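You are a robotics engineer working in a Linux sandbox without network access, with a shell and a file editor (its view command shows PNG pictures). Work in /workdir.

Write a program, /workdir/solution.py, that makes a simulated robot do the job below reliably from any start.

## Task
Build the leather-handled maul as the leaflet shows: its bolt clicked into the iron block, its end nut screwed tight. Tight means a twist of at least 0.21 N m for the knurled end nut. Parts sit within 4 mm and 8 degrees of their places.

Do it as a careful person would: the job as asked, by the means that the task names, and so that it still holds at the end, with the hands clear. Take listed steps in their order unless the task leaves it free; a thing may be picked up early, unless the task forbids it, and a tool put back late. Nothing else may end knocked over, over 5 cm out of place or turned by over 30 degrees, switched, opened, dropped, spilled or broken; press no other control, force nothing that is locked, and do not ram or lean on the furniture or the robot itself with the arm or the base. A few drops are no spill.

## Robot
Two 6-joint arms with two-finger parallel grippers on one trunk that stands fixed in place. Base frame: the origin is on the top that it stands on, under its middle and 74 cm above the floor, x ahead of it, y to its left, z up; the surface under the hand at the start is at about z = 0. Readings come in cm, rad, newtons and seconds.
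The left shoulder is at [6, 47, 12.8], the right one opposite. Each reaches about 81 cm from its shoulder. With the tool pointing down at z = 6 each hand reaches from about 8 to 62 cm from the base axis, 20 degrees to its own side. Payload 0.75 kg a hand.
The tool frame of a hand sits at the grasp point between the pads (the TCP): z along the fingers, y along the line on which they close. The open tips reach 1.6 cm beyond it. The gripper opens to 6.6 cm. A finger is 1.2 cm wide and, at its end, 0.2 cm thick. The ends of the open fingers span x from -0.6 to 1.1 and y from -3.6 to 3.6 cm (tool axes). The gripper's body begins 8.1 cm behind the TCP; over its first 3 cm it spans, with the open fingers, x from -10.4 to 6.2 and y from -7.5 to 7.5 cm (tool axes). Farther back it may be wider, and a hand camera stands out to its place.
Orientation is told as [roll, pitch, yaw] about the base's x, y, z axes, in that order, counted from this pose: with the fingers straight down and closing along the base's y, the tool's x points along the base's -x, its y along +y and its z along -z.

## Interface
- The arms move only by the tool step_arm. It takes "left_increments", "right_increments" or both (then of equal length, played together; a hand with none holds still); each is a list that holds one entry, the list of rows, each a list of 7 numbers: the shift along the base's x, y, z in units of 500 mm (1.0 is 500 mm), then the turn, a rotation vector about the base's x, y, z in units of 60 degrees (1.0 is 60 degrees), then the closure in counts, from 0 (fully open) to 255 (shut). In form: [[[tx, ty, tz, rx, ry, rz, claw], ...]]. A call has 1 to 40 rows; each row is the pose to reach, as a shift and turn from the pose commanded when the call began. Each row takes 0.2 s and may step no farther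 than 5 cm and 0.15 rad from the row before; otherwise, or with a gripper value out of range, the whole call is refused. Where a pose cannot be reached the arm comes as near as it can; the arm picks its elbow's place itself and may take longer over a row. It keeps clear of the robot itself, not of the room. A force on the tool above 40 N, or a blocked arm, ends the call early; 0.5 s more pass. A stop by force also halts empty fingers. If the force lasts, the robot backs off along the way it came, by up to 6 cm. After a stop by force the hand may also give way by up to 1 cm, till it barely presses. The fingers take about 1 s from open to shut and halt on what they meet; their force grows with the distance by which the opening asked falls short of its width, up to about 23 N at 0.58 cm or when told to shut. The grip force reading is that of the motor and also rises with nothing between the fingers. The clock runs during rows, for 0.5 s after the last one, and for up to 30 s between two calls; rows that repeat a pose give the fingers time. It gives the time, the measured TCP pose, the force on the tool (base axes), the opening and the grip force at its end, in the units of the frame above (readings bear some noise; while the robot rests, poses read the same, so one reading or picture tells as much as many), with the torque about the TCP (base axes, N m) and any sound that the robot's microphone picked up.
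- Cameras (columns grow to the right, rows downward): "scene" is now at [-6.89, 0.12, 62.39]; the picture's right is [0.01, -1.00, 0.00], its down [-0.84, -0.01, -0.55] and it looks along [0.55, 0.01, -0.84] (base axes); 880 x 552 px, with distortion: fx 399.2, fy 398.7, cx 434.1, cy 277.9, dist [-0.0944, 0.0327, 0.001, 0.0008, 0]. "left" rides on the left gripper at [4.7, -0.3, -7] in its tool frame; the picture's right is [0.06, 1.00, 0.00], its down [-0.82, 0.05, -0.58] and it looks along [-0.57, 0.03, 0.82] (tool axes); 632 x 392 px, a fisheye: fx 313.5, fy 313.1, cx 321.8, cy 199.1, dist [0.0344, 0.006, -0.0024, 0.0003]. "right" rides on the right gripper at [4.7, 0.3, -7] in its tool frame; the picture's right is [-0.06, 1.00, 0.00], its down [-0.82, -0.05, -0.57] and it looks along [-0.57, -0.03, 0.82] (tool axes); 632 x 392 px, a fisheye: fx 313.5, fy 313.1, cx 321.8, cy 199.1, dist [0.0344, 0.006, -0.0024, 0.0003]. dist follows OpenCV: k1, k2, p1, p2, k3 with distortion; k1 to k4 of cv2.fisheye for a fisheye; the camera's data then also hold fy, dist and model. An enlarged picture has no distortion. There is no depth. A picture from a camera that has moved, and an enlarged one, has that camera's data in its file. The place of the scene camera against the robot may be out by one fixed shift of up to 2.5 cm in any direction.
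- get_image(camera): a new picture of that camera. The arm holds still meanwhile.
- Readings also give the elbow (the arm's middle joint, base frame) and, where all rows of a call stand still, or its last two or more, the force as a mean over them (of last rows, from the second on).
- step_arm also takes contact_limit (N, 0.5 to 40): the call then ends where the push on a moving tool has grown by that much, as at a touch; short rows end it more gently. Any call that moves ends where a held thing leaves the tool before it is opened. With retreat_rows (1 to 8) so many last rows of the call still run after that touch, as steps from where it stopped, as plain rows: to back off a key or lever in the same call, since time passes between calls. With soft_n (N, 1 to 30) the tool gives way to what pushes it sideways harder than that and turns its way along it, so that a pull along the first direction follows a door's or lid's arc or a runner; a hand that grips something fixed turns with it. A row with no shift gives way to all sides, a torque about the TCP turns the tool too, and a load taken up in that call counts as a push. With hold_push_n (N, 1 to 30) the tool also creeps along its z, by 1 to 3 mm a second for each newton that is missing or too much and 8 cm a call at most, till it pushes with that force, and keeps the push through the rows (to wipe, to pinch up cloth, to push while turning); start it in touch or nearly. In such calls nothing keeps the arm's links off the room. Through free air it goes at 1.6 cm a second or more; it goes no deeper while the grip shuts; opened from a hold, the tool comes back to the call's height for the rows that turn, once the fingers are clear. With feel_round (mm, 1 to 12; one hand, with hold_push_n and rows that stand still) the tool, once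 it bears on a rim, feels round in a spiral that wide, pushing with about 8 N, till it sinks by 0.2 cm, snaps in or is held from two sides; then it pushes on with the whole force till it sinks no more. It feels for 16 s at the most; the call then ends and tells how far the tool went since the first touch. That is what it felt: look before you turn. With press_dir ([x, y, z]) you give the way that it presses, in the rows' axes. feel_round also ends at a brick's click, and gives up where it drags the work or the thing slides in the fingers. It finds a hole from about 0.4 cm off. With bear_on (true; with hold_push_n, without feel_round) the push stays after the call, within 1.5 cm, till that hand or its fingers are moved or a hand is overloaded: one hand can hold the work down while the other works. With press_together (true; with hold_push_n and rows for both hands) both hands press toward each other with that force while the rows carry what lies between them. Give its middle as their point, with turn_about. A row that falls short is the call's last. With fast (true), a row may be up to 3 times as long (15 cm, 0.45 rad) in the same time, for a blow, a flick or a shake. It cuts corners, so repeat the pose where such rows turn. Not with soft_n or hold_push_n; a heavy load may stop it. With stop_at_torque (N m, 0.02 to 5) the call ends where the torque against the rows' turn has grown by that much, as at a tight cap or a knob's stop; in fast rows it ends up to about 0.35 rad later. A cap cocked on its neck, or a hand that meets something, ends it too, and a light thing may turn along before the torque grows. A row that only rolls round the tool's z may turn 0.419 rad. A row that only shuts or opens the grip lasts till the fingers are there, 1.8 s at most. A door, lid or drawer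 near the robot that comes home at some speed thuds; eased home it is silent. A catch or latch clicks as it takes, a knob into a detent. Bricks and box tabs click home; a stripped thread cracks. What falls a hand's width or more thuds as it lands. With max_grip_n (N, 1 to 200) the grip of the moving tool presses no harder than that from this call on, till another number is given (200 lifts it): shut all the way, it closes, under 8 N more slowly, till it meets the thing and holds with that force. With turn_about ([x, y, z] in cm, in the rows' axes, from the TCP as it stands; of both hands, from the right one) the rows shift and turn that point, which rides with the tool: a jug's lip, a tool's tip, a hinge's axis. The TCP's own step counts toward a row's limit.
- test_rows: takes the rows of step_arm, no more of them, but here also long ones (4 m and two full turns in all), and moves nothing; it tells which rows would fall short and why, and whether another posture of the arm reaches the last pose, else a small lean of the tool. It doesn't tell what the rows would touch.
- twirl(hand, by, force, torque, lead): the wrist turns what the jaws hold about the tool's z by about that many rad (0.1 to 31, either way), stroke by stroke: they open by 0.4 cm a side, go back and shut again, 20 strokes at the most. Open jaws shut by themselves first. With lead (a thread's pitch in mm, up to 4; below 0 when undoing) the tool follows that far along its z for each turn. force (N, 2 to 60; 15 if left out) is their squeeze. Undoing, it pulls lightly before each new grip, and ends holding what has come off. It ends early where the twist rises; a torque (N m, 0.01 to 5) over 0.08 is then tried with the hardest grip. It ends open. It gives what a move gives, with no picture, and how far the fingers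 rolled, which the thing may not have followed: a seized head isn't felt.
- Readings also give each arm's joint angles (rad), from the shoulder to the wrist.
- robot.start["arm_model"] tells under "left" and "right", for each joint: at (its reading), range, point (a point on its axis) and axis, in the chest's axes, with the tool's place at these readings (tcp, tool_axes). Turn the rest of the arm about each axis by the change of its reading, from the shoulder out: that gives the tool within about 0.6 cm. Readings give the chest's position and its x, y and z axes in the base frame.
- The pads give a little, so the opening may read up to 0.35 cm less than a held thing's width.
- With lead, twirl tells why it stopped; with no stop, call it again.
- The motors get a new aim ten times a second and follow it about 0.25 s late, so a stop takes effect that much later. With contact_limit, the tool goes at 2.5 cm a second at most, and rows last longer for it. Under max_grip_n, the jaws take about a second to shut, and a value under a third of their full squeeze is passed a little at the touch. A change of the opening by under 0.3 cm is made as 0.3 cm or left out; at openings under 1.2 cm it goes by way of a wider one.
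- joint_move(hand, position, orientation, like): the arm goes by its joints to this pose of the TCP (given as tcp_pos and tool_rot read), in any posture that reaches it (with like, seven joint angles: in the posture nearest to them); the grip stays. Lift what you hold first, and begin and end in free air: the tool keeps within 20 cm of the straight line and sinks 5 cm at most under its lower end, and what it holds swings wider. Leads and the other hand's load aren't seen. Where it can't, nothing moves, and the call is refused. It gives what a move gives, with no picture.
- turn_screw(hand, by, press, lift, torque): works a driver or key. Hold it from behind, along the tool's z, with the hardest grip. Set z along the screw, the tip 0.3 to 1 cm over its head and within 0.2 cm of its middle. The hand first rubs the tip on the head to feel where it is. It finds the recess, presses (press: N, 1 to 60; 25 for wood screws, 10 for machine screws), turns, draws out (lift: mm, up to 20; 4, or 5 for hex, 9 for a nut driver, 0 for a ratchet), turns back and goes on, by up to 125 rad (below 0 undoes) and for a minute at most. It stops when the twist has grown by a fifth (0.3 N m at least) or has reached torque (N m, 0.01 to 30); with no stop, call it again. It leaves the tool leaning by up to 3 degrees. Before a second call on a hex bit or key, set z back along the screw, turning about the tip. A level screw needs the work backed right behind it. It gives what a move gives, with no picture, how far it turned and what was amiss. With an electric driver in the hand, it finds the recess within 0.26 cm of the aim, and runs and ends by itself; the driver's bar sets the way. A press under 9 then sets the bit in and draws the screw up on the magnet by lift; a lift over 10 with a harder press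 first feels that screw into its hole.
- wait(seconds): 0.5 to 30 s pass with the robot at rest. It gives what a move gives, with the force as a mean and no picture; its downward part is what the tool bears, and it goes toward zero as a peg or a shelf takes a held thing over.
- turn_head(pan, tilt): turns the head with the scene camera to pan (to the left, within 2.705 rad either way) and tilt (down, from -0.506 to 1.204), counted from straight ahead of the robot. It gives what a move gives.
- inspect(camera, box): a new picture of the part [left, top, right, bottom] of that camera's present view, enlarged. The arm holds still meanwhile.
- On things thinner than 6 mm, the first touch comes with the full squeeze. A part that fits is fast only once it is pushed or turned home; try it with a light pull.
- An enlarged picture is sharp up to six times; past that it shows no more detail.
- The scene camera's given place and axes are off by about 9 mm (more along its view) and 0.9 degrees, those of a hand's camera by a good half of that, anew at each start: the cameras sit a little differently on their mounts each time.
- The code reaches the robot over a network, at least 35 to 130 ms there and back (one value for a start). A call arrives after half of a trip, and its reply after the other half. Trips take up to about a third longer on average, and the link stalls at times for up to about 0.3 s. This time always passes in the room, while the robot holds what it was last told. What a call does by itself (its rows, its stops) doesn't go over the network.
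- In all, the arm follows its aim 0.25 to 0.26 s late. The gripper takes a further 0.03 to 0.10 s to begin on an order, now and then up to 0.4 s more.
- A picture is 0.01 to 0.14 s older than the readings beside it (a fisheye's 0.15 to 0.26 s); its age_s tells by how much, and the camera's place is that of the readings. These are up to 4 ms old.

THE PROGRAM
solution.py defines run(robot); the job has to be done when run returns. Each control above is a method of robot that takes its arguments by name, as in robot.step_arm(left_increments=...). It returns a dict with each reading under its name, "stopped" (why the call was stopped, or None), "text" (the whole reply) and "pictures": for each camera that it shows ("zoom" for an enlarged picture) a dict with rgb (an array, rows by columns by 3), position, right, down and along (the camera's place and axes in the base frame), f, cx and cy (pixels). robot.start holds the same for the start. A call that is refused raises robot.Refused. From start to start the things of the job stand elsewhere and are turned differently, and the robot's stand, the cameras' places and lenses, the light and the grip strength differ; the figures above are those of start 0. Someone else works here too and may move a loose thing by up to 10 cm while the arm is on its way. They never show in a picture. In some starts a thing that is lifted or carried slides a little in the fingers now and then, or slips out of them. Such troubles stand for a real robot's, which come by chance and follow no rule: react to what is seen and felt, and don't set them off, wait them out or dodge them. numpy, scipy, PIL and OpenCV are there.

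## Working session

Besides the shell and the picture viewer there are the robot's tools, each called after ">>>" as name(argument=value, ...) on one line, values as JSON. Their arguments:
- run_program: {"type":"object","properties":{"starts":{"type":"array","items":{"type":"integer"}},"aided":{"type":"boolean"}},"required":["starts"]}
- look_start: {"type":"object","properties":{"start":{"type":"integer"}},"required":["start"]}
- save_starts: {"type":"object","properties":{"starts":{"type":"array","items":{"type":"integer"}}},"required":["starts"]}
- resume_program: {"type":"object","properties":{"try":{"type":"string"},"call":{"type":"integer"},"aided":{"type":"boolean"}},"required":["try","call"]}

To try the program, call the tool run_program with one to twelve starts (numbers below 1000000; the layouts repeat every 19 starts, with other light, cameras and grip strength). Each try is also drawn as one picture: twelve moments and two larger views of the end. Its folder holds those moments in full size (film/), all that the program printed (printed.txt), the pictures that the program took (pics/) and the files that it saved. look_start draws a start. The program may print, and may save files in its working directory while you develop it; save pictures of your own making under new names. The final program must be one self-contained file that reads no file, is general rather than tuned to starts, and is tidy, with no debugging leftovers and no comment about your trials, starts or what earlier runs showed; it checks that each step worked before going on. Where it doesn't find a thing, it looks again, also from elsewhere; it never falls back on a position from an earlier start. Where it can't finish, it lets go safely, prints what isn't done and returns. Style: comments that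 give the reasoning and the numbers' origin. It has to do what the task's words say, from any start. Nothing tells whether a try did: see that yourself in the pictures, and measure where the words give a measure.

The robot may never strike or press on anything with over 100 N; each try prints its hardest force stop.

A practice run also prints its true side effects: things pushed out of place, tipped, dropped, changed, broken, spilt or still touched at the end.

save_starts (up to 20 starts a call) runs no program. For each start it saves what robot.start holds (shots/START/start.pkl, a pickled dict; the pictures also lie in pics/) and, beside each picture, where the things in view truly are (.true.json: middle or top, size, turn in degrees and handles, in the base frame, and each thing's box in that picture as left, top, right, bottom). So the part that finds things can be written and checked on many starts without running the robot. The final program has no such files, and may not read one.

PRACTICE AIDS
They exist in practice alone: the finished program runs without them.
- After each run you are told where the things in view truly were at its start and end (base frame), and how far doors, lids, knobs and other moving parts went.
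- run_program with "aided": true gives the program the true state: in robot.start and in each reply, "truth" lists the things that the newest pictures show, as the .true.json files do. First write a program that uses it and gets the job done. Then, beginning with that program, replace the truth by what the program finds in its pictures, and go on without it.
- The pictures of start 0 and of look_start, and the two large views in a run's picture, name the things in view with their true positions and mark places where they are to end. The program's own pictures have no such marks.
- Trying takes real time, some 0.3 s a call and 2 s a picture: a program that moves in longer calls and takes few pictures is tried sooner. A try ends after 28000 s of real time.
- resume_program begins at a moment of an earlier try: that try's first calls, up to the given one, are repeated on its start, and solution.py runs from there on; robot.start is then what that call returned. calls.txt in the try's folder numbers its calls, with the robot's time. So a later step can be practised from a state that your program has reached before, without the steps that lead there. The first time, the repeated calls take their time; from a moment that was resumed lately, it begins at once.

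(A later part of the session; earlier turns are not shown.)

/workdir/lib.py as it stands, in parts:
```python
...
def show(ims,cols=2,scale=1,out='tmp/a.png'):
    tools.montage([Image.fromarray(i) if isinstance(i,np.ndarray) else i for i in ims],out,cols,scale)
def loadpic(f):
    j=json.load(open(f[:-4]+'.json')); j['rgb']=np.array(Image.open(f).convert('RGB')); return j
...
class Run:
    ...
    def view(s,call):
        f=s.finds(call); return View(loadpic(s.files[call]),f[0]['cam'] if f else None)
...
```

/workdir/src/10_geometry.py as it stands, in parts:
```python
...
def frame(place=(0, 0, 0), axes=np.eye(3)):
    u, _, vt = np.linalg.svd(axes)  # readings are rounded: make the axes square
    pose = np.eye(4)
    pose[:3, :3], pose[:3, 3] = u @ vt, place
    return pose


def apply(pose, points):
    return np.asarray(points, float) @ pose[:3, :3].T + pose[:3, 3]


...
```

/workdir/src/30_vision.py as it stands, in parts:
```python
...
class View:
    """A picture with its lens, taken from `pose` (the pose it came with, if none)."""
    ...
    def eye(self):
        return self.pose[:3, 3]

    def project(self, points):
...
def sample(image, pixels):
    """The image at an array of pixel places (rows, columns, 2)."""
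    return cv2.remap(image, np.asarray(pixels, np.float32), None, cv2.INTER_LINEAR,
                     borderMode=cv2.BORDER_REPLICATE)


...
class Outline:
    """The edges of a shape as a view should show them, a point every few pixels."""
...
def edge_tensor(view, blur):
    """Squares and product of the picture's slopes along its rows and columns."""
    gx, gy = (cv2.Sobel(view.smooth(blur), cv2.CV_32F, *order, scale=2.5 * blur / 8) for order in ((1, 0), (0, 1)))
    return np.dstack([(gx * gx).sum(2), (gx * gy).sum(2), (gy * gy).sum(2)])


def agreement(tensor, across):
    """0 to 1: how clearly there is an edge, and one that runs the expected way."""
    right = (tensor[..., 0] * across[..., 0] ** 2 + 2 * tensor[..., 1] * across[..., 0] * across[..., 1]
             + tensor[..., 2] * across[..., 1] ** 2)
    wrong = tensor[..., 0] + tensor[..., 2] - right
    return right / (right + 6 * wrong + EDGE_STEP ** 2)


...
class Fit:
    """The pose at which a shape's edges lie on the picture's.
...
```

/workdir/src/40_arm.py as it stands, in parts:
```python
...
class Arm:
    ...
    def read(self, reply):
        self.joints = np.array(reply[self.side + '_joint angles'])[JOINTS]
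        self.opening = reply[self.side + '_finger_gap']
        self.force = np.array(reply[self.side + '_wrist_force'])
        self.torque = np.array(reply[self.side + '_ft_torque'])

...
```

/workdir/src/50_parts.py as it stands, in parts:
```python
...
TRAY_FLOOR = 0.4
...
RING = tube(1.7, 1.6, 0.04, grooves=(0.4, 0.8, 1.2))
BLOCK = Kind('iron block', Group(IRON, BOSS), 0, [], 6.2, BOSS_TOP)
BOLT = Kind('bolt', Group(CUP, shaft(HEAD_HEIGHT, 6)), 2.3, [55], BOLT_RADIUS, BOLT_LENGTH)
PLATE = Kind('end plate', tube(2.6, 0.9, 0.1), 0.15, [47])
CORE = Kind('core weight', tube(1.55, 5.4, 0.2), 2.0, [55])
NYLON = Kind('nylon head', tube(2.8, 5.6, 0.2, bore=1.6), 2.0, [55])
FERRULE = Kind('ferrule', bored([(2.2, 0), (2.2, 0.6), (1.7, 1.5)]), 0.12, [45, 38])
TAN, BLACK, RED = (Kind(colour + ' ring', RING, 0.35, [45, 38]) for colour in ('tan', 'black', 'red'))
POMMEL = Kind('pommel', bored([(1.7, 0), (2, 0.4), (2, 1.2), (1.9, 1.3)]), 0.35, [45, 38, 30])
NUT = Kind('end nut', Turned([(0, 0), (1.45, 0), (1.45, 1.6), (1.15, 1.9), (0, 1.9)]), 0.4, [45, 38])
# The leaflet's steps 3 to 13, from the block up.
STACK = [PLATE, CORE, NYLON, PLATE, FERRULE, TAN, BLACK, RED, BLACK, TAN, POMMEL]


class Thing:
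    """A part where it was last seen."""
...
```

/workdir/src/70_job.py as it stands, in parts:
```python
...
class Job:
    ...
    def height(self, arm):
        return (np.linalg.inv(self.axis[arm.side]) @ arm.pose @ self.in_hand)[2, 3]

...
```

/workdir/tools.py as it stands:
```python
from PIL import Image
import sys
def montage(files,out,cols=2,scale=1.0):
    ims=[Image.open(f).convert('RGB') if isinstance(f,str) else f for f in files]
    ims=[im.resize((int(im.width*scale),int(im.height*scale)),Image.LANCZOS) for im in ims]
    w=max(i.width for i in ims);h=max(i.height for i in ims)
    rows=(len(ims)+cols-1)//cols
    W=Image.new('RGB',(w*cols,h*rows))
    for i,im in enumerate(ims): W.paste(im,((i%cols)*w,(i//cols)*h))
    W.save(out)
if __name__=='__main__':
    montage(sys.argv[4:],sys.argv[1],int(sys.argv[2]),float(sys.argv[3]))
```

>>> run_program(starts=[19,20,21,22,23,24,25,26,27,28], aided=true)

```text
start 19: the program ran to its end; ended at 24 s after 20 calls; force stops 0; side effects: none; picture: runs/019_start19/film.png
truly, at the start (base frame, cm): iron block middle [37.7, -1.3, 1.8], turned 153.0 degrees; nylon maul head middle [35.6, 14.7, 3.2], turned -91.0 degrees; brass end plate middle [26.5, 29.3, 0.9], turned -91.0 degrees; brass end plate middle [26.4, 21.3, 0.9], turned -91.0 degrees; silver ferrule middle [26.3, 13.8, 1.2], turned -91.0 degrees; steel core weight middle [35.9, 21.7, 3.1], turned -91.0 degrees; tan leather grip ring middle [34.8, -16.5, 1.2], turned -90.0 degrees; black leather grip ring middle [26.3, -16.5, 1.2], turned -90.0 degrees; black leather grip ring middle [34.8, -30.5, 1.2], turned -90.0 degrees; red leather grip ring middle [34.8, -23.5, 1.2], turned -90.0 degrees; tan leather grip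 ring middle [26.3, -23.5, 1.2], turned -90.0 degrees; brass pommel middle [26.3, -31.0, 1.1], turned -90.0 degrees; long hex bolt middle [36.0, 29.2, 10.6], turned -91.0 degrees; knurled end nut middle [30.8, -37.0, 1.4], turned -90.0 degrees; grip parts tray middle [30.3, -26.5, 0.7], turned -90.0 degrees; head parts tray middle [30.9, 21.8, 0.9], turned -91.0 degrees
truly, at the end (base frame, cm): iron block middle [37.7, -1.3, 1.8], turned 153.0 degrees; nylon maul head middle [35.6, 14.7, 3.2], turned -91.0 degrees; brass end plate middle [26.5, 29.3, 0.9], turned -91.0 degrees; brass end plate middle [26.4, 21.3, 0.9], turned -91.0 degrees; silver ferrule middle [26.3, 13.8, 1.2], turned -91.0 degrees; steel core weight middle [35.9, 21.7, 3.1], turned -91.0 degrees; tan leather grip ring middle [34.8, -16.5, 1.2], turned -90.0 degrees; black leather grip ring middle [26.3, -16.5, 1.2], turned -90.0 degrees; black leather grip ring middle [34.8, -30.5, 1.2], turned -90.0 degrees; red leather grip ring middle [34.8, -23.5, 1.2], turned -90.0 degrees; tan leather grip ring middle [26.3, -23.5, 1.2], turned -90.0 degrees; brass pommel middle [26.3, -31.0, 1.1], turned -90.0 degrees; long hex bolt middle [36.0, 29.2, 10.6], turned -91.0 degrees; knurled end nut middle [30.8, -37.0, 1.4], turned -90.0 degrees; grip parts tray middle [30.3, -26.5, 0.7], turned -90.0 degrees; head parts tray middle [30.9, 21.8, 0.9], turned -91.0 degrees

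start 20: the program ran to its end; ended at 25 s after 20 calls; force stops 0; side effects: none; picture: runs/019_start20/film.png
truly, at the start (base frame, cm): iron block middle [38.6, -7.1, 1.8], turned -109.0 degrees; nylon maul head middle [35.1, 11.0, 3.2], turned -90.0 degrees; brass end plate middle [25.8, 25.5, 0.9], turned -90.0 degrees; brass end plate middle [25.8, 17.5, 0.9], turned -90.0 degrees; silver ferrule middle [25.8, 10.0, 1.2], turned -90.0 degrees; steel core weight middle [35.3, 18.0, 3.1], turned -90.0 degrees; tan leather grip ring middle [33.9, -21.5, 1.2], turned -90.0 degrees; black leather grip ring middle [25.4, -21.6, 1.2], turned -90.0 degrees; black leather grip ring middle [34.0, -35.5, 1.2], turned -90.0 degrees; red leather grip ring middle [33.9, -28.5, 1.2], turned -90.0 degrees; tan leather grip ring middle [25.4, -28.6, 1.2], turned -90.0 degrees; brass pommel middle [10.1, -32.5, 0.7], turned -36.0 degrees; long hex bolt middle [35.3, 25.5, 10.6], turned -90.0 degrees; knurled end nut middle [30.0, -42.0, 1.4], turned -90.0 degrees; head parts tray middle [30.3, 18.0, 0.9], turned -90.0 degrees; grip parts tray middle [29.4, -31.6, 0.7], turned -90.0 degrees
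truly, at the end (base frame, cm): iron block middle [38.6, -7.1, 1.8], turned -109.0 degrees; nylon maul head middle [35.1, 11.0, 3.2], turned -90.0 degrees; brass end plate middle [25.8, 25.5, 0.9], turned -90.0 degrees; brass end plate middle [25.8, 17.5, 0.9], turned -90.0 degrees; silver ferrule middle [25.8, 10.0, 1.2], turned -90.0 degrees; steel core weight middle [35.3, 18.0, 3.1], turned -90.0 degrees; tan leather grip ring middle [33.9, -21.5, 1.2], turned -90.0 degrees; black leather grip ring middle [25.4, -21.6, 1.2], turned -90.0 degrees; black leather grip ring middle [34.0, -35.5, 1.2], turned -90.0 degrees; red leather grip ring middle [33.9, -28.5, 1.2], turned -90.0 degrees; tan leather grip ring middle [25.4, -28.6, 1.2], turned -90.0 degrees; brass pommel middle [10.1, -32.5, 0.7], turned -36.0 degrees; long hex bolt middle [35.3, 25.5, 10.6], turned -90.0 degrees; knurled end nut middle [30.0, -42.0, 1.4], turned -90.0 degrees; grip parts tray middle [29.4, -31.6, 0.7], turned -90.0 degrees; head parts tray middle [30.3, 18.0, 0.9], turned -90.0 degrees

start 21: the program ran to its end; ended at 25 s after 20 calls; force stops 0; side effects: none; picture: runs/019_start21/film.png
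truly, at the start (base frame, cm): iron block middle [36.3, 1.4, 1.8], turned -89.0 degrees; nylon maul head middle [35.1, 16.0, 3.2], turned -90.0 degrees; brass end plate middle [25.8, 30.5, 0.9], turned -90.0 degrees; brass end plate middle [25.8, 22.5, 0.9], turned -90.0 degrees; silver ferrule middle [25.8, 15.0, 1.2], turned -90.0 degrees; steel core weight middle [35.3, 23.0, 3.1], turned -90.0 degrees; tan leather grip ring middle [34.8, -16.5, 1.2], turned -90.0 degrees; black leather grip ring middle [26.3, -16.5, 1.2], turned -90.0 degrees; black leather grip ring middle [34.8, -30.5, 1.2], turned -90.0 degrees; red leather grip ring middle [34.8, -23.5, 1.2], turned -90.0 degrees; tan leather grip ring middle [26.3, -23.5, 1.2], turned -90.0 degrees; brass pommel middle [13.3, -34.3, 0.7], turned -6.0 degrees; long hex bolt middle [35.3, 30.5, 10.6], turned -90.0 degrees; knurled end nut middle [30.8, -37.0, 1.4], turned -90.0 degrees; head parts tray middle [30.3, 23.0, 0.9], turned -90.0 degrees; grip parts tray middle [30.3, -26.5, 0.7], turned -90.0 degrees
truly, at the end (base frame, cm): iron block middle [36.3, 1.4, 1.8], turned -89.0 degrees; nylon maul head middle [35.1, 16.0, 3.2], turned -90.0 degrees; brass end plate middle [25.8, 30.5, 0.9], turned -90.0 degrees; brass end plate middle [25.8, 22.5, 0.9], turned -90.0 degrees; silver ferrule middle [25.8, 15.0, 1.2], turned -90.0 degrees; steel core weight middle [35.3, 23.0, 3.1], turned -90.0 degrees; tan leather grip ring middle [34.8, -16.5, 1.2], turned -90.0 degrees; black leather grip ring middle [26.3, -16.5, 1.2], turned -90.0 degrees; black leather grip ring middle [34.8, -30.5, 1.2], turned -90.0 degrees; red leather grip ring middle [34.8, -23.5, 1.2], turned -90.0 degrees; tan leather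 grip ring middle [26.3, -23.5, 1.2], turned -90.0 degrees; brass pommel middle [13.3, -34.3, 0.7], turned -6.0 degrees; long hex bolt middle [35.3, 30.5, 10.6], turned -90.0 degrees; knurled end nut middle [30.8, -37.0, 1.4], turned -90.0 degrees; grip parts tray middle [30.3, -26.5, 0.7], turned -90.0 degrees; head parts tray middle [30.3, 23.0, 0.9], turned -90.0 degrees

start 22: the program ran to its end; ended at 24 s after 20 calls; force stops 0; side effects: none; picture: runs/019_start22/film.png
truly, at the start (base frame, cm): iron block middle [25.8, 4.4, 1.8], turned 18.0 degrees; nylon maul head middle [25.1, 21.0, 3.2], turned -90.0 degrees; brass end plate middle [15.8, 35.5, 0.9], turned -90.0 degrees; brass end plate middle [15.8, 27.5, 0.9], turned -90.0 degrees; silver ferrule middle [15.8, 20.0, 1.2], turned -90.0 degrees; steel core weight middle [25.3, 28.0, 3.1], turned -90.0 degrees; tan leather grip ring middle [24.8, -11.5, 1.2], turned -90.0 degrees; black leather grip ring middle [16.3, -11.5, 1.2], turned -90.0 degrees; black leather grip ring middle [24.8, -25.5, 1.2], turned -90.0 degrees; red leather grip ring middle [24.8, -18.5, 1.2], turned -90.0 degrees; tan leather grip ring middle [16.3, -18.5, 1.2], turned -90.0 degrees; brass pommel middle [5.9, -26.4, 0.7], turned 68.0 degrees; long hex bolt middle [25.3, 35.5, 10.6], turned -90.0 degrees; knurled end nut middle [20.8, -32.0, 1.4], turned -90.0 degrees; leaflet middle [47.3, 14.1, 13.3], turned -83.0 degrees; grip parts tray middle [20.3, -21.5, 0.7], turned -90.0 degrees
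truly, at the end (base frame, cm): iron block middle [25.8, 4.4, 1.8], turned 18.0 degrees; nylon maul head middle [25.1, 21.0, 3.2], turned -90.0 degrees; brass end plate middle [15.8, 35.5, 0.9], turned -90.0 degrees; brass end plate middle [15.8, 27.5, 0.9], turned -90.0 degrees; silver ferrule middle [15.8, 20.0, 1.2], turned -90.0 degrees; steel core weight middle [25.3, 28.0, 3.1], turned -90.0 degrees; tan leather grip ring middle [24.8, -11.5, 1.2], turned -90.0 degrees; black leather grip ring middle [16.3, -11.5, 1.2], turned -90.0 degrees; black leather grip ring middle [24.8, -25.5, 1.2], turned -90.0 degrees; red leather grip ring middle [24.8, -18.5, 1.2], turned -90.0 degrees; tan leather grip ring middle [16.3, -18.5, 1.2], turned -90.0 degrees; brass pommel middle [5.9, -26.4, 0.7], turned 68.0 degrees; long hex bolt middle [25.3, 35.5, 10.6], turned -90.0 degrees; knurled end nut middle [20.8, -32.0, 1.4], turned -90.0 degrees; head parts tray middle [20.3, 28.0, 0.9], turned -90.0 degrees; grip parts tray middle [20.3, -21.5, 0.7], turned -90.0 degrees

start 23: the program ran to its end; ended at 24 s after 20 calls; force stops 0; side effects: none; picture: runs/019_start23/film.png
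truly, at the start (base frame, cm): iron block middle [24.2, -8.3, 1.8], turned -89.0 degrees; nylon maul head middle [30.1, 11.0, 3.2], turned -90.0 degrees; brass end plate middle [20.8, 25.5, 0.9], turned -90.0 degrees; brass end plate middle [20.8, 17.5, 0.9], turned -90.0 degrees; silver ferrule middle [20.8, 10.0, 1.2], turned -90.0 degrees; steel core weight middle [30.3, 18.0, 3.1], turned -90.0 degrees; tan leather grip ring middle [29.8, -21.5, 1.2], turned -90.0 degrees; black leather grip ring middle [21.3, -21.5, 1.2], turned -90.0 degrees; black leather grip ring middle [29.8, -35.5, 1.2], turned -90.0 degrees; red leather grip ring middle [29.8, -28.5, 1.2], turned -90.0 degrees; tan leather grip ring middle [21.3, -28.5, 1.2], turned -90.0 degrees; brass pommel middle [21.3, -36.0, 1.1], turned -90.0 degrees; long hex bolt middle [30.3, 25.5, 10.6], turned -90.0 degrees; knurled end nut middle [25.8, -42.0, 1.4], turned -90.0 degrees; leaflet middle [53.6, 5.0, 13.3], turned -92.0 degrees; head parts tray middle [25.3, 18.0, 0.9], turned -90.0 degrees
truly, at the end (base frame, cm): iron block middle [24.2, -8.3, 1.8], turned -89.0 degrees; nylon maul head middle [30.1, 11.0, 3.2], turned -90.0 degrees; brass end plate middle [20.8, 25.5, 0.9], turned -90.0 degrees; brass end plate middle [20.8, 17.5, 0.9], turned -90.0 degrees; silver ferrule middle [20.8, 10.0, 1.2], turned -90.0 degrees; steel core weight middle [30.3, 18.0, 3.1], turned -90.0 degrees; tan leather grip ring middle [29.8, -21.5, 1.2], turned -90.0 degrees; black leather grip ring middle [21.3, -21.5, 1.2], turned -90.0 degrees; black leather grip ring middle [29.8, -35.5, 1.2], turned -90.0 degrees; red leather grip ring middle [29.8, -28.5, 1.2], turned -90.0 degrees; tan leather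 grip ring middle [21.3, -28.5, 1.2], turned -90.0 degrees; brass pommel middle [21.3, -36.0, 1.1], turned -90.0 degrees; long hex bolt middle [30.3, 25.5, 10.6], turned -90.0 degrees; knurled end nut middle [25.8, -42.0, 1.4], turned -90.0 degrees; grip parts tray middle [25.3, -31.5, 0.7], turned -90.0 degrees; head parts tray middle [25.3, 18.0, 0.9], turned -90.0 degrees

start 24: the program ran to its end; ended at 25 s after 20 calls; force stops 0; side effects: none; picture: runs/019_start24/film.png
truly, at the start (base frame, cm): iron block middle [31.7, -7.0, 1.8], turned 103.0 degrees; nylon maul head middle [30.1, 11.0, 3.2], turned -90.0 degrees; brass end plate middle [20.8, 25.5, 0.9], turned -90.0 degrees; brass end plate middle [20.8, 17.5, 0.9], turned -90.0 degrees; silver ferrule middle [20.8, 10.0, 1.2], turned -90.0 degrees; steel core weight middle [30.3, 18.0, 3.1], turned -90.0 degrees; tan leather grip ring middle [29.2, -21.4, 1.2], turned -93.0 degrees; black leather grip ring middle [20.8, -20.9, 1.2], turned -93.0 degrees; black leather grip ring middle [28.4, -35.4, 1.2], turned -93.0 degrees; red leather grip ring middle [28.8, -28.4, 1.2], turned -93.0 degrees; tan leather grip ring middle [20.3, -27.9, 1.2], turned -93.0 degrees; brass pommel middle [19.9, -35.4, 1.1], turned -93.0 degrees; long hex bolt middle [30.3, 25.5, 10.6], turned -90.0 degrees; knurled end nut middle [24.0, -41.7, 1.4], turned -93.0 degrees; leaflet middle [51.9, 2.8, 13.3], turned -90.0 degrees; head parts tray middle [25.3, 18.0, 0.9], turned -90.0 degrees
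truly, at the end (base frame, cm): iron block middle [31.7, -7.0, 1.8], turned 103.0 degrees; nylon maul head middle [30.1, 11.0, 3.2], turned -90.0 degrees; brass end plate middle [20.8, 25.5, 0.9], turned -90.0 degrees; brass end plate middle [20.8, 17.5, 0.9], turned -90.0 degrees; silver ferrule middle [20.8, 10.0, 1.2], turned -90.0 degrees; steel core weight middle [30.3, 18.0, 3.1], turned -90.0 degrees; tan leather grip ring middle [29.2, -21.4, 1.2], turned -93.0 degrees; black leather grip ring middle [20.8, -20.9, 1.2], turned -93.0 degrees; black leather grip ring middle [28.4, -35.4, 1.2], turned -93.0 degrees; red leather grip ring middle [28.8, -28.4, 1.2], turned -93.0 degrees; tan leather grip ring middle [20.3, -27.9, 1.2], turned -93.0 degrees; brass pommel middle [19.9, -35.4, 1.1], turned -93.0 degrees; long hex bolt middle [30.3, 25.5, 10.6], turned -90.0 degrees; knurled end nut middle [24.0, -41.7, 1.4], turned -93.0 degrees; grip parts tray middle [24.2, -31.2, 0.7], turned -93.0 degrees; head parts tray middle [25.3, 18.0, 0.9], turned -90.0 degrees

start 25: the program ran to its end; ended at 24 s after 20 calls; force stops 0; side effects: none; picture: runs/019_start25/film.png
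truly, at the start (base frame, cm): iron block middle [32.3, -10.6, 1.8], turned 8.0 degrees; nylon maul head middle [30.1, 6.0, 3.2], turned -90.0 degrees; brass end plate middle [20.8, 20.5, 0.9], turned -90.0 degrees; brass end plate middle [20.8, 12.5, 0.9], turned -90.0 degrees; silver ferrule middle [20.8, 5.0, 1.2], turned -90.0 degrees; steel core weight middle [30.3, 13.0, 3.1], turned -90.0 degrees; tan leather grip ring middle [29.8, -26.5, 1.2], turned -90.0 degrees; black leather grip ring middle [21.3, -26.5, 1.2], turned -90.0 degrees; black leather grip ring middle [29.8, -40.5, 1.2], turned -90.0 degrees; red leather grip ring middle [29.8, -33.5, 1.2], turned -90.0 degrees; tan leather grip ring middle [21.3, -33.5, 1.2], turned -90.0 degrees; brass pommel middle [21.3, -41.0, 1.1], turned -90.0 degrees; long hex bolt middle [30.3, 20.5, 10.6], turned -90.0 degrees; knurled end nut middle [25.8, -47.0, 1.4], turned -90.0 degrees; head parts tray middle [25.3, 13.0, 0.9], turned -90.0 degrees; leaflet middle [53.2, -5.5, 13.3], turned -94.0 degrees
truly, at the end (base frame, cm): iron block middle [32.3, -10.6, 1.8], turned 8.0 degrees; nylon maul head middle [30.1, 6.0, 3.2], turned -90.0 degrees; brass end plate middle [20.8, 20.5, 0.9], turned -90.0 degrees; brass end plate middle [20.8, 12.5, 0.9], turned -90.0 degrees; silver ferrule middle [20.8, 5.0, 1.2], turned -90.0 degrees; steel core weight middle [30.3, 13.0, 3.1], turned -90.0 degrees; tan leather grip ring middle [29.8, -26.5, 1.2], turned -90.0 degrees; black leather grip ring middle [21.3, -26.5, 1.2], turned -90.0 degrees; black leather grip ring middle [29.8, -40.5, 1.2], turned -90.0 degrees; red leather grip ring middle [29.8, -33.5, 1.2], turned -90.0 degrees; tan leather grip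 ring middle [21.3, -33.5, 1.2], turned -90.0 degrees; brass pommel middle [21.3, -41.0, 1.1], turned -90.0 degrees; long hex bolt middle [30.3, 20.5, 10.6], turned -90.0 degrees; knurled end nut middle [25.8, -47.0, 1.4], turned -90.0 degrees; grip parts tray middle [25.3, -36.5, 0.7], turned -90.0 degrees; head parts tray middle [25.3, 13.0, 0.9], turned -90.0 degrees

start 26: the program ran to its end; ended at 26 s after 20 calls; force stops 0; side effects: none; picture: runs/019_start26/film.png
truly, at the start (base frame, cm): iron block middle [28.5, -6.5, 1.8], turned 156.0 degrees; nylon maul head middle [30.1, 11.0, 3.2], turned -90.0 degrees; brass end plate middle [20.8, 25.5, 0.9], turned -90.0 degrees; brass end plate middle [20.8, 17.5, 0.9], turned -90.0 degrees; silver ferrule middle [20.8, 10.0, 1.2], turned -90.0 degrees; steel core weight middle [30.3, 18.0, 3.1], turned -90.0 degrees; tan leather grip ring middle [30.0, -21.6, 1.2], turned -91.0 degrees; black leather grip ring middle [21.5, -21.4, 1.2], turned -91.0 degrees; black leather grip ring middle [29.7, -35.6, 1.2], turned -91.0 degrees; red leather grip ring middle [29.8, -28.6, 1.2], turned -91.0 degrees; tan leather grip ring middle [21.4, -28.4, 1.2], turned -91.0 degrees; brass pommel middle [21.2, -35.9, 1.1], turned -91.0 degrees; long hex bolt middle [30.3, 25.5, 10.6], turned -90.0 degrees; knurled end nut middle [25.6, -42.0, 1.4], turned -91.0 degrees; leaflet middle [52.2, -6.2, 13.3], turned -88.0 degrees; head parts tray middle [25.3, 18.0, 0.9], turned -90.0 degrees
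truly, at the end (base frame, cm): iron block middle [28.5, -6.5, 1.8], turned 156.0 degrees; nylon maul head middle [30.1, 11.0, 3.2], turned -90.0 degrees; brass end plate middle [20.8, 25.5, 0.9], turned -90.0 degrees; brass end plate middle [20.8, 17.5, 0.9], turned -90.0 degrees; silver ferrule middle [20.8, 10.0, 1.2], turned -90.0 degrees; steel core weight middle [30.3, 18.0, 3.1], turned -90.0 degrees; tan leather grip ring middle [30.0, -21.6, 1.2], turned -91.0 degrees; black leather grip ring middle [21.5, -21.4, 1.2], turned -91.0 degrees; black leather grip ring middle [29.7, -35.6, 1.2], turned -91.0 degrees; red leather grip ring middle [29.8, -28.6, 1.2], turned -91.0 degrees; tan leather grip ring middle [21.4, -28.4, 1.2], turned -91.0 degrees; brass pommel middle [21.2, -35.9, 1.1], turned -91.0 degrees; long hex bolt middle [30.3, 25.5, 10.6], turned -90.0 degrees; knurled end nut middle [25.6, -42.0, 1.4], turned -91.0 degrees; grip parts tray middle [25.3, -31.5, 0.7], turned -91.0 degrees; head parts tray middle [25.3, 18.0, 0.9], turned -90.0 degrees

start 27: the program ran to its end; ended at 25 s after 20 calls; force stops 0; side effects: none; picture: runs/019_start27/film.png
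truly, at the start (base frame, cm): iron block middle [28.2, 0.9, 1.8], turned 102.0 degrees; nylon maul head middle [25.1, 16.0, 3.2], turned -90.0 degrees; brass end plate middle [15.8, 30.5, 0.9], turned -90.0 degrees; brass end plate middle [15.8, 22.5, 0.9], turned -90.0 degrees; silver ferrule middle [15.8, 15.0, 1.2], turned -90.0 degrees; steel core weight middle [25.3, 23.0, 3.1], turned -90.0 degrees; tan leather grip ring middle [24.8, -16.5, 1.2], turned -90.0 degrees; black leather grip ring middle [16.3, -16.5, 1.2], turned -90.0 degrees; black leather grip ring middle [24.8, -30.5, 1.2], turned -90.0 degrees; red leather grip ring middle [24.8, -23.5, 1.2], turned -90.0 degrees; tan leather grip ring middle [16.3, -23.5, 1.2], turned -90.0 degrees; brass pommel middle [-0.2, -29.8, 0.7], turned -127.0 degrees; long hex bolt middle [25.3, 30.5, 10.6], turned -90.0 degrees; knurled end nut middle [20.8, -37.0, 1.4], turned -90.0 degrees; leaflet middle [50.0, -14.1, 13.3], turned -91.0 degrees; head parts tray middle [20.3, 23.0, 0.9], turned -90.0 degrees
truly, at the end (base frame, cm): iron block middle [28.2, 0.9, 1.8], turned 102.0 degrees; nylon maul head middle [25.1, 16.0, 3.2], turned -90.0 degrees; brass end plate middle [15.8, 30.5, 0.9], turned -90.0 degrees; brass end plate middle [15.8, 22.5, 0.9], turned -90.0 degrees; silver ferrule middle [15.8, 15.0, 1.2], turned -90.0 degrees; steel core weight middle [25.3, 23.0, 3.1], turned -90.0 degrees; tan leather grip ring middle [24.8, -16.5, 1.2], turned -90.0 degrees; black leather grip ring middle [16.3, -16.5, 1.2], turned -90.0 degrees; black leather grip ring middle [24.8, -30.5, 1.2], turned -90.0 degrees; red leather grip ring middle [24.8, -23.5, 1.2], turned -90.0 degrees; tan leather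 grip ring middle [16.3, -23.5, 1.2], turned -90.0 degrees; brass pommel middle [-0.2, -29.8, 0.7], turned -127.0 degrees; long hex bolt middle [25.3, 30.5, 10.6], turned -90.0 degrees; knurled end nut middle [20.8, -37.0, 1.4], turned -90.0 degrees; grip parts tray middle [20.3, -26.5, 0.7], turned -90.0 degrees; head parts tray middle [20.3, 23.0, 0.9], turned -90.0 degrees

start 28: the program ran to its end; ended at 25 s after 20 calls; force stops 0; side effects: none; picture: runs/019_start28/film.png
truly, at the start (base frame, cm): iron block middle [33.2, 7.1, 1.8], turned -2.0 degrees; nylon maul head middle [30.8, 21.0, 3.2], turned -90.0 degrees; brass end plate middle [21.4, 35.5, 0.9], turned -90.0 degrees; brass end plate middle [21.5, 27.5, 0.9], turned -90.0 degrees; silver ferrule middle [21.5, 20.0, 1.2], turned -90.0 degrees; steel core weight middle [31.0, 28.0, 3.1], turned -90.0 degrees; tan leather grip ring middle [31.5, -12.7, 1.2], turned -95.0 degrees; black leather grip ring middle [23.0, -12.1, 1.2], turned -95.0 degrees; black leather grip ring middle [30.4, -26.7, 1.2], turned -95.0 degrees; red leather grip ring middle [30.9, -19.7, 1.2], turned -95.0 degrees; tan leather grip ring middle [22.4, -19.0, 1.2], turned -95.0 degrees; brass pommel middle [21.8, -26.5, 1.1], turned -95.0 degrees; long hex bolt middle [30.9, 35.5, 10.6], turned -90.0 degrees; knurled end nut middle [25.9, -32.9, 1.4], turned -95.0 degrees; leaflet middle [52.3, 2.8, 13.3], turned -93.0 degrees; grip parts tray middle [26.2, -22.3, 0.7], turned -95.0 degrees
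truly, at the end (base frame, cm): iron block middle [33.2, 7.1, 1.8], turned -2.0 degrees; nylon maul head middle [30.8, 21.0, 3.2], turned -90.0 degrees; brass end plate middle [21.4, 35.5, 0.9], turned -90.0 degrees; brass end plate middle [21.5, 27.5, 0.9], turned -90.0 degrees; silver ferrule middle [21.5, 20.0, 1.2], turned -90.0 degrees; steel core weight middle [31.0, 28.0, 3.1], turned -90.0 degrees; tan leather grip ring middle [31.5, -12.7, 1.2], turned -95.0 degrees; black leather grip ring middle [23.0, -12.1, 1.2], turned -95.0 degrees; black leather grip ring middle [30.4, -26.7, 1.2], turned -95.0 degrees; red leather grip ring middle [30.9, -19.7, 1.2], turned -95.0 degrees; tan leather grip ring middle [22.4, -19.0, 1.2], turned -95.0 degrees; brass pommel middle [21.8, -26.5, 1.1], turned -95.0 degrees; long hex bolt middle [30.9, 35.5, 10.6], turned -90.0 degrees; knurled end nut middle [25.9, -32.9, 1.4], turned -95.0 degrees; head parts tray middle [26.0, 28.0, 0.9], turned -90.0 degrees; grip parts tray middle [26.2, -22.3, 0.7], turned -95.0 degrees
```

```bash
cd /workdir && grep -h -E 'grip|mount' runs/019*/notes.txt | tr '\n' ' ' | sed 's/\[[0-9]*\] //g'; ls runs/019_start20/pics; python3 - <<'EOF'
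from lib import *
ims=[]
for s in (19,20,21,23,25,28):
    f=sorted(glob.glob(f'runs/019_start{s}/pics/*zoom*.png')); ims.append(Image.open(f[0]))
print(ims[0].size)
show([i.crop((0,60,880,760)) for i in ims],3,0.55)
EOF
```

```text
mount True mount True grip 20.4 mount True mount True grip 19.5 mount True mount True grip 25.5 mount True mount True grip 16.0 mount True mount True grip 15.7 mount True mount True grip 18.7 mount True mount True grip 26.2 mount True mount True grip 25.7 mount True mount True grip 25.6 mount True mount True grip 23.4 000_left.json
000_left.png
000_right.json
000_right.png
000_scene.json
000_scene.png
010_zoom.json
010_zoom.png
012_zoom.json
012_zoom.png
014_zoom.json
014_zoom.png
017_zoom.json
017_zoom.png
019_zoom.json
019_zoom.png
021_zoom.json
021_zoom.png
(880, 548)
```

View /workdir/tmp/a.png

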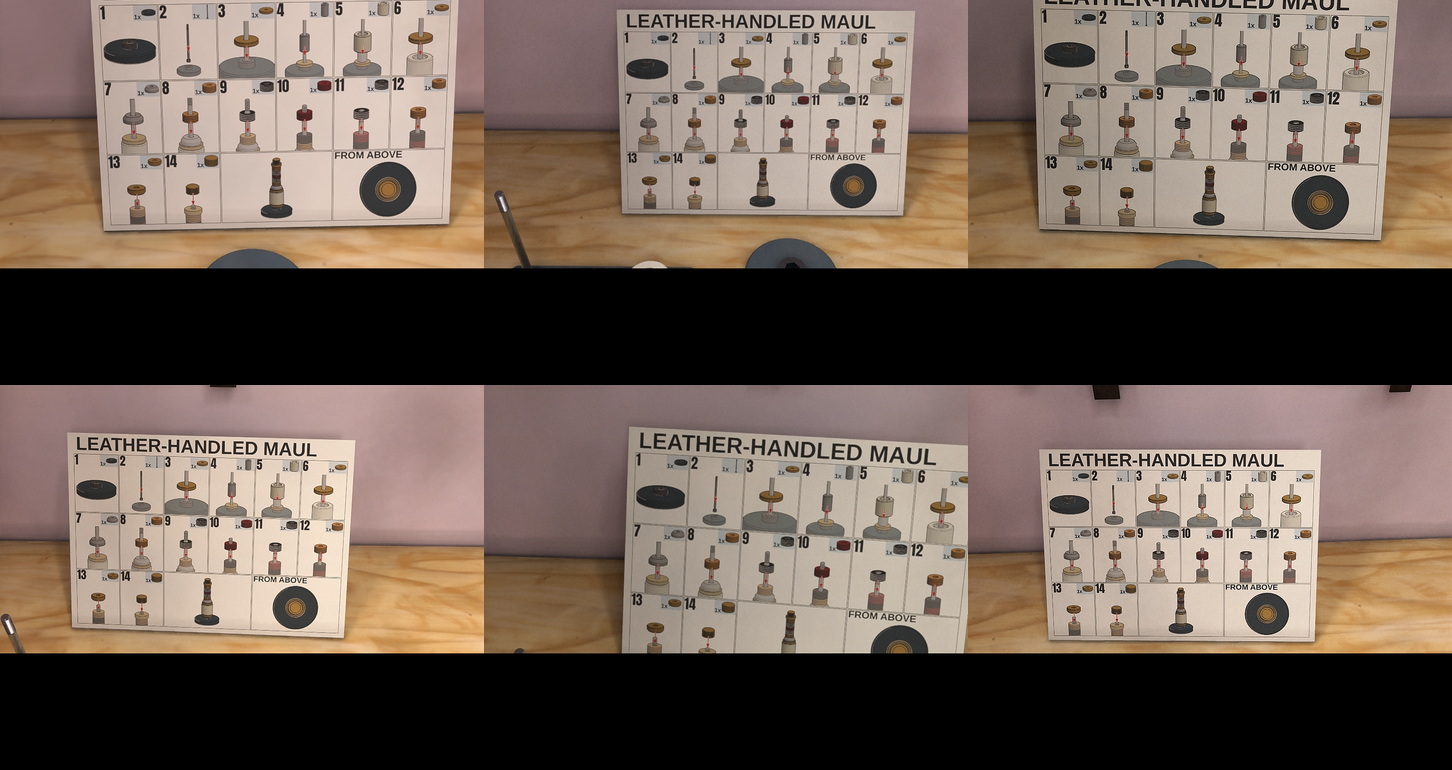

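```bash
cd /workdir
python3 - <<'EOF'
from lib import *
ims=[]
for s,k in ((20,1),(21,2),(27,4),(22,5)):
    f=sorted(glob.glob(f'runs/019_start{s}/pics/*zoom*.png')); ims.append(Image.open(f[k]))
show(ims,2,0.8)
EOF
```

```text
(no output)
```

View /workdir/tmp/a.png

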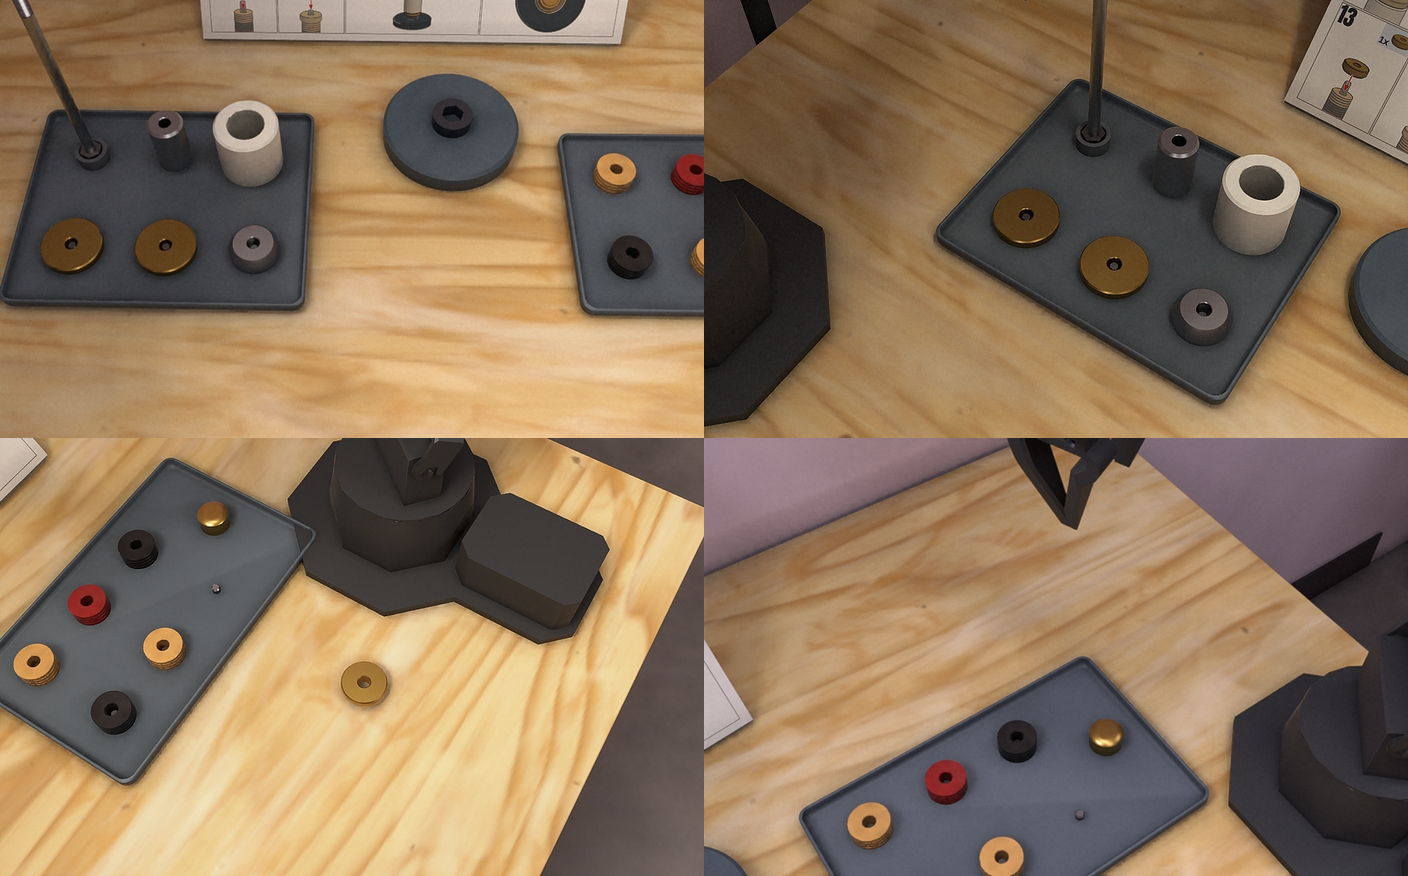

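```bash
cd /workdir && cat > src/55_survey.py <<'EOF'
# -------------------------------------------------------------------- survey


def on_level(view, pixel, height):
    """Where the sight through a pixel of an enlarged picture meets a height."""
    sight = view.pose[:3, :3] @ np.r_[(np.asarray(pixel, float) - view.centre) / view.focal, 1]
    return view.eye + sight * (height - view.eye[2]) / sight[2]


def colour_round(view, pose, radius, height):
    """The median colour on a circle about the pose's axis."""
    around = np.linspace(0, 2 * np.pi, 40, endpoint=False)
    circle = apply(pose, np.c_[radius * np.cos(around), radius * np.sin(around), 0 * around + height])
    return np.median(sample(view.rgb, view.project(circle)[None])[0], axis=0) + 1.0


def likely_places(view, maps, shape, count):
    """Places on the table where the picture's edges suit the shape's outline, the best first."""
    rows, columns = view.rgb.shape[:2]
    scores, tile, pad = np.zeros((rows, columns), np.float32), 110, (maps.shape[1] - rows) // 2
    for top, left in np.mgrid[:rows:tile, :columns:tile].reshape(2, -1).T:  # within a tile the outline hardly changes
        middle = np.array([left, top]) + tile // 2
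        outline = Outline(view, shape, frame(on_level(view, middle, TRAY_FLOOR)), 6)
        area = scores[top:top + tile, left:left + tile]
        ways = np.round(np.arctan2(*outline.across.T[::-1]) / np.pi * len(maps)).astype(int) % len(maps)
        corners = np.clip(np.round(outline.pixels - middle), -pad, pad).astype(int) + (left + pad, top + pad)
        for way, (x, y) in zip(ways, corners):
            area += maps[way, y:y + area.shape[0], x:x + area.shape[1]] / len(ways)
    places = []
    while len(places) < count and scores.max() > 0.25:
        pixel = [int(v) for v in np.unravel_index(scores.argmax(), scores.shape)[::-1]]
        places.append(on_level(view, pixel, TRAY_FLOOR))
        cv2.circle(scores, pixel, 20, 0, -1)
    return places


def things_in(view):
    """All that looks like a standing part in a view from the head, with a score for each."""
    tensor, found = edge_tensor(view, 1.7), []
    maps = np.array([np.pad(agreement(tensor, np.array([np.cos(a), np.sin(a)])), 160)
                     for a in np.arange(12) * np.pi / 12], np.float32)
    for shape in dict.fromkeys(kind.shape for kind in KINDS):
        for place in likely_places(view, maps, shape, 10 if shape is RING else 5):
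            fit = Fit(view, shape, frame(place), [1.0] * 3 + [0.01, 0.01, 1e-3], reaches=(4, 2.5))
            kind = next(kind for kind in KINDS if kind.shape is shape)
            found.append((fit.support, kind, fit.pose, place))
    return found


EOF
python3 - <<'EOF'
import re
s=open('src/50_parts.py').read()
s=s.replace("STACK = [PLATE, CORE, NYLON, PLATE, FERRULE, TAN, BLACK, RED, BLACK, TAN, POMMEL]\n","STACK = [PLATE, CORE, NYLON, PLATE, FERRULE, TAN, BLACK, RED, BLACK, TAN, POMMEL]\nKINDS = [BLOCK, BOLT, *STACK, NUT]\n")
open('src/50_parts.py','w').write(s)
EOF
cat > t_sv.py <<'EOF'
from lib import *
names = {'iron': BLOCK, 'nylon': NYLON, 'plate': PLATE, 'ferrule': FERRULE, 'core': CORE, 'tan ': TAN, 'black': BLACK, 'red ': RED, 'pommel': POMMEL, 'bolt': BOLT, 'nut': NUT}
def true_things(s):
    T=json.load(open(f'shots/{s%19}/pics/000_scene.true.json'))['things']
    return [Thing(k,frame([*t['centre'][:2],t['foot_top_z'][0]])) for t in T for n,k in names.items() if n in t['name']]
if __name__=='__main__':
    rows=[]
    for s in range(19,29):
        T=true_things(s)
        for f in sorted(glob.glob(f'runs/019_start{s}/pics/*zoom*.png'))[1:]:
            v=View(loadpic(f)); t=time.time()
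            for sup,k,pose,place in things_in(v):
                p=on_level(v,v.project(pose[:3,3]),0.4)
                near=min(T,key=lambda t:np.linalg.norm(t.place[:2]-p[:2])); d=p-near.place
                r={BLOCK:(4.5,2.2),BOLT:(1.25,1.3),NUT:(1.2,1.6),NYLON:(2.1,5.6),FERRULE:(1.2,1.5)}.get(k,(k.radius*.7,k.height))
                rows.append(dict(s=s,f=f,sup=sup,k=k.name,near=near.kind.name if np.hypot(*d[:2])<4.5 else '-',same=near.kind.shape is k.shape and np.hypot(*d[:2])<4.5,d=d,depth=np.linalg.norm(pose[:3,3]-v.eye)/np.linalg.norm(p-v.eye)-1,col=colour_round(v,pose,*r),fl=colour_round(v,pose,max(k.radius,1.4)+1,0),floor=near.floor,px=v.project(pose[:3,3]),p=p))
        print(s,time.time()-t,end='; ')
    pickle.dump(rows,open('tmp/sv.pkl','wb'))
EOF
python3 t_sv.py; python3 - <<'EOF'
import pickle,numpy as np
np.set_printoptions(precision=2,suppress=True,linewidth=200)
R=pickle.load(open('/workdir/tmp/sv.pkl','rb'))
print()
for k in sorted({r['near'] for r in R if r['same']}):
    g=[r for r in R if r['same'] and r['near']==k and 60<r['px'][0]<820 and 80<r['px'][1]<490]
    best={}
    for r in g:
        key=(r['f'],tuple(np.round((r['p']-r['d'])[:2])))
        if key not in best or r['sup']>best[key]['sup']: best[key]=r
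    g=list(best.values())
    c=np.array([r['col'] for r in g]); q=lambda x:np.percentile(x,[0,50,100])
    print('%-12s n%d sup'%(k,len(g)),q([r['sup'] for r in g]),'dep',q([r['depth'] for r in g]),'r/g',q(c[:,0]/c[:,1]),'g/b',q(c[:,1]/c[:,2]),'G',q(c[:,1]),'G/fl',q([r['col'][1]/r['fl'][1] for r in g]),'d',np.abs([r['d'][:2] for r in g]).max(0))
for k in sorted({r['k'] for r in R}):
    g=sorted([r for r in R if not r['same'] and r['k']==k],key=lambda r:-r['sup'])
    print('FALSE',k,[(round(float(r['sup']),2),r['near'][:6]) for r in g[:4]],'none:',[(round(float(r['sup']),2),tuple(int(x) for x in r['p'][:2])) for r in g if r['near']=='-'][:3])
for fl in (0,.4):
    c=np.array([r['fl'] for r in R if r['same'] and r['floor']==fl and r['sup']>.4]); print(fl,np.percentile(c[:,0]/c[:,2],[0,5,50,95,100]))
EOF
```

```text
19 1.0104155540466309; 20 0.9302244186401367; 21 1.0305962562561035; 22 0.9832801818847656; 23 0.9323365688323975; 24 1.0959975719451904; 25 0.9921598434448242; 26 1.0433216094970703; 27 1.0782759189605713; 28 1.074965000152588; 
black ring   n39 sup [0.29 0.72 0.78] dep [-0.04 -0.01  0.01] r/g [0.95 1.18 1.25] g/b [0.91 1.05 1.1 ] G [28. 41. 93.] G/fl [0.4  0.48 0.62] d [3.83 2.59]
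bolt         n14 sup [0.72 0.77 0.83] dep [-0.02 -0.01  0.  ] r/g [1.   1.03 1.05] g/b [0.9  0.99 1.01] G [48.   65.75 77.  ] G/fl [0.96 1.01 1.04] d [2.81 2.94]
core weight  n21 sup [0.65 0.72 0.8 ] dep [-0.03 -0.02  0.01] r/g [1.15 1.19 1.23] g/b [0.92 1.02 1.05] G [53. 78. 93.] G/fl [1.1  1.23 1.39] d [2.83 2.58]
end nut      n13 sup [0.65 0.71 0.76] dep [-0.02  0.    0.01] r/g [1.48 1.5  1.56] g/b [1.77 1.95 2.08] G [69.5 80.  94. ] G/fl [0.82 0.97 1.07] d [3.71 1.8 ]
end plate    n40 sup [0.24 0.8  0.85] dep [-0.04 -0.01  0.01] r/g [0.98 1.45 1.54] g/b [0.96 2.2  2.3 ] G [ 43.5   67.25 107.  ] G/fl [0.58 1.   1.3 ] d [2.65 2.86]
ferrule      n17 sup [0.72 0.77 0.83] dep [-0.04 -0.02  0.01] r/g [1.05 1.1  1.16] g/b [0.94 1.03 1.06] G [ 78.   98.5 152.5] G/fl [1.1  1.36 1.54] d [2.85 2.1 ]
iron block   n16 sup [0.4  0.8  0.86] dep [-0.04 -0.01  0.02] r/g [0.91 0.94 0.96] g/b [0.86 0.95 0.98] G [ 64.    84.75 111.  ] G/fl [0.59 0.62 0.73] d [3.21 1.36]
nylon head   n21 sup [0.19 0.81 0.82] dep [-0.04 -0.02  0.01] r/g [1.04 1.07 1.09] g/b [1.01 1.08 1.12] G [108. 194. 236.] G/fl [1.5  2.89 3.1 ] d [3.38 2.23]
pommel       n16 sup [0.68 0.74 0.77] dep [-0.03 -0.    0.01] r/g [1.35 1.47 1.55] g/b [1.87 2.05 2.14] G [ 73.5  99.5 124. ] G/fl [0.58 1.08 1.21] d [2.7  1.23]
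red ring     n19 sup [0.71 0.76 0.78] dep [-0.03 -0.01  0.01] r/g [3.42 3.58 3.75] g/b [1.   1.11 1.15] G [28. 41. 46.] G/fl [0.44 0.46 0.5 ] d [3.74 1.31]
tan ring     n38 sup [0.7  0.74 0.79] dep [-0.04 -0.02  0.01] r/g [1.36 1.39 1.43] g/b [1.6  1.77 1.83] G [115.  153.5 169. ] G/fl [1.57 1.72 1.83] d [3.67 1.77]
FALSE bolt [(0.55, '-'), (0.54, '-'), (0.54, '-'), (0.54, '-')] none: [(0.55, (86, -23)), (0.54, (50, -20)), (0.54, (56, -15))]
FALSE core weight [(0.51, 'red ri'), (0.5, 'black '), (0.49, 'ferrul'), (0.49, 'black ')] none: [(0.44, (37, 70)), (0.43, (50, 17)), (0.41, (49, 9))]
FALSE end nut [(0.64, 'bolt'), (0.63, '-'), (0.62, 'bolt'), (0.6, 'bolt')] none: [(0.63, (56, -15)), (0.6, (49, -20)), (0.59, (45, -29))]
FALSE end plate [(0.44, 'black '), (0.44, '-'), (0.44, 'ferrul'), (0.44, 'ferrul')] none: [(0.44, (70, 11)), (0.33, (42, 20)), (0.3, (42, 18))]
FALSE ferrule [(0.66, 'tan ri'), (0.66, 'black '), (0.66, 'red ri'), (0.65, 'red ri')] none: [(0.48, (33, 20)), (0.46, (40, 18)), (0.42, (41, 26))]
FALSE iron block [(0.41, '-'), (0.39, '-'), (0.37, '-'), (0.35, '-')] none: [(0.41, (56, -12)), (0.39, (55, -15)), (0.37, (48, -4))]
FALSE nylon head [(0.42, 'end pl'), (0.38, '-'), (0.38, '-'), (0.37, 'end pl')] none: [(0.38, (73, 26)), (0.38, (73, 22)), (0.35, (50, -3))]
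FALSE pommel [(0.64, 'black '), (0.63, 'red ri'), (0.62, 'ferrul'), (0.61, 'red ri')] none: [(0.5, (74, 14)), (0.45, (74, 19)), (0.43, (57, 12))]
FALSE tan ring [(0.85, 'ferrul'), (0.66, 'ferrul'), (0.65, 'ferrul'), (0.64, 'ferrul')] none: [(0.62, (56, -15)), (0.56, (49, -19)), (0.56, (41, 26))]
0 [0.94 0.99 1.92 2.01 2.06]
0.4 [0.83 0.85 0.96 1.02 1.06]
```

```bash
cd /workdir && python3 - <<'EOF'
import pickle,numpy as np
np.set_printoptions(precision=1,suppress=True,linewidth=200)
R=pickle.load(open('/workdir/tmp/sv.pkl','rb'))
for s in range(19,29):
    g=[r for r in R if r['same'] and r['s']==s and r['sup']>.65 and 40<r['px'][0]<840 and 60<r['px'][1]<510]
    b=[r for r in g if r['near']=='iron block'][0]['d'][:2]
    o={}
    for r in g: o.setdefault(r['f'][-12:-9],[]).append(r['d'][:2]-b)
    print(s,b,{k:(np.round(np.mean(v,0),1).tolist(),round(float(np.linalg.norm(v,axis=1).max()),1)) for k,v in o.items()},'dep %.3f'%np.median([r['depth'] for r in g]))
print([ (round(r['depth'],3),r['px']) for r in R if r['k']=='tan ring' and r['near']=='ferrule' and r['sup']>.6])
EOF
```

```text
19 [0.7 0.6] {'012': ([0.1, -0.1], 0.9), '014': ([-0.2, 0.3], 0.6), '021': ([0.6, -0.9], 1.4)} dep -0.015
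20 [ 1.3 -1.2] {'012': ([0.0, 0.4], 1.1), '014': ([0.5, 0.4], 1.0), '019': ([-0.5, 0.4], 1.0), '021': ([-0.5, -0.0], 1.2)} dep -0.022Traceback (most recent call last):
  File "<stdin>", line 6, in <module>
IndexError: list index out of range
```

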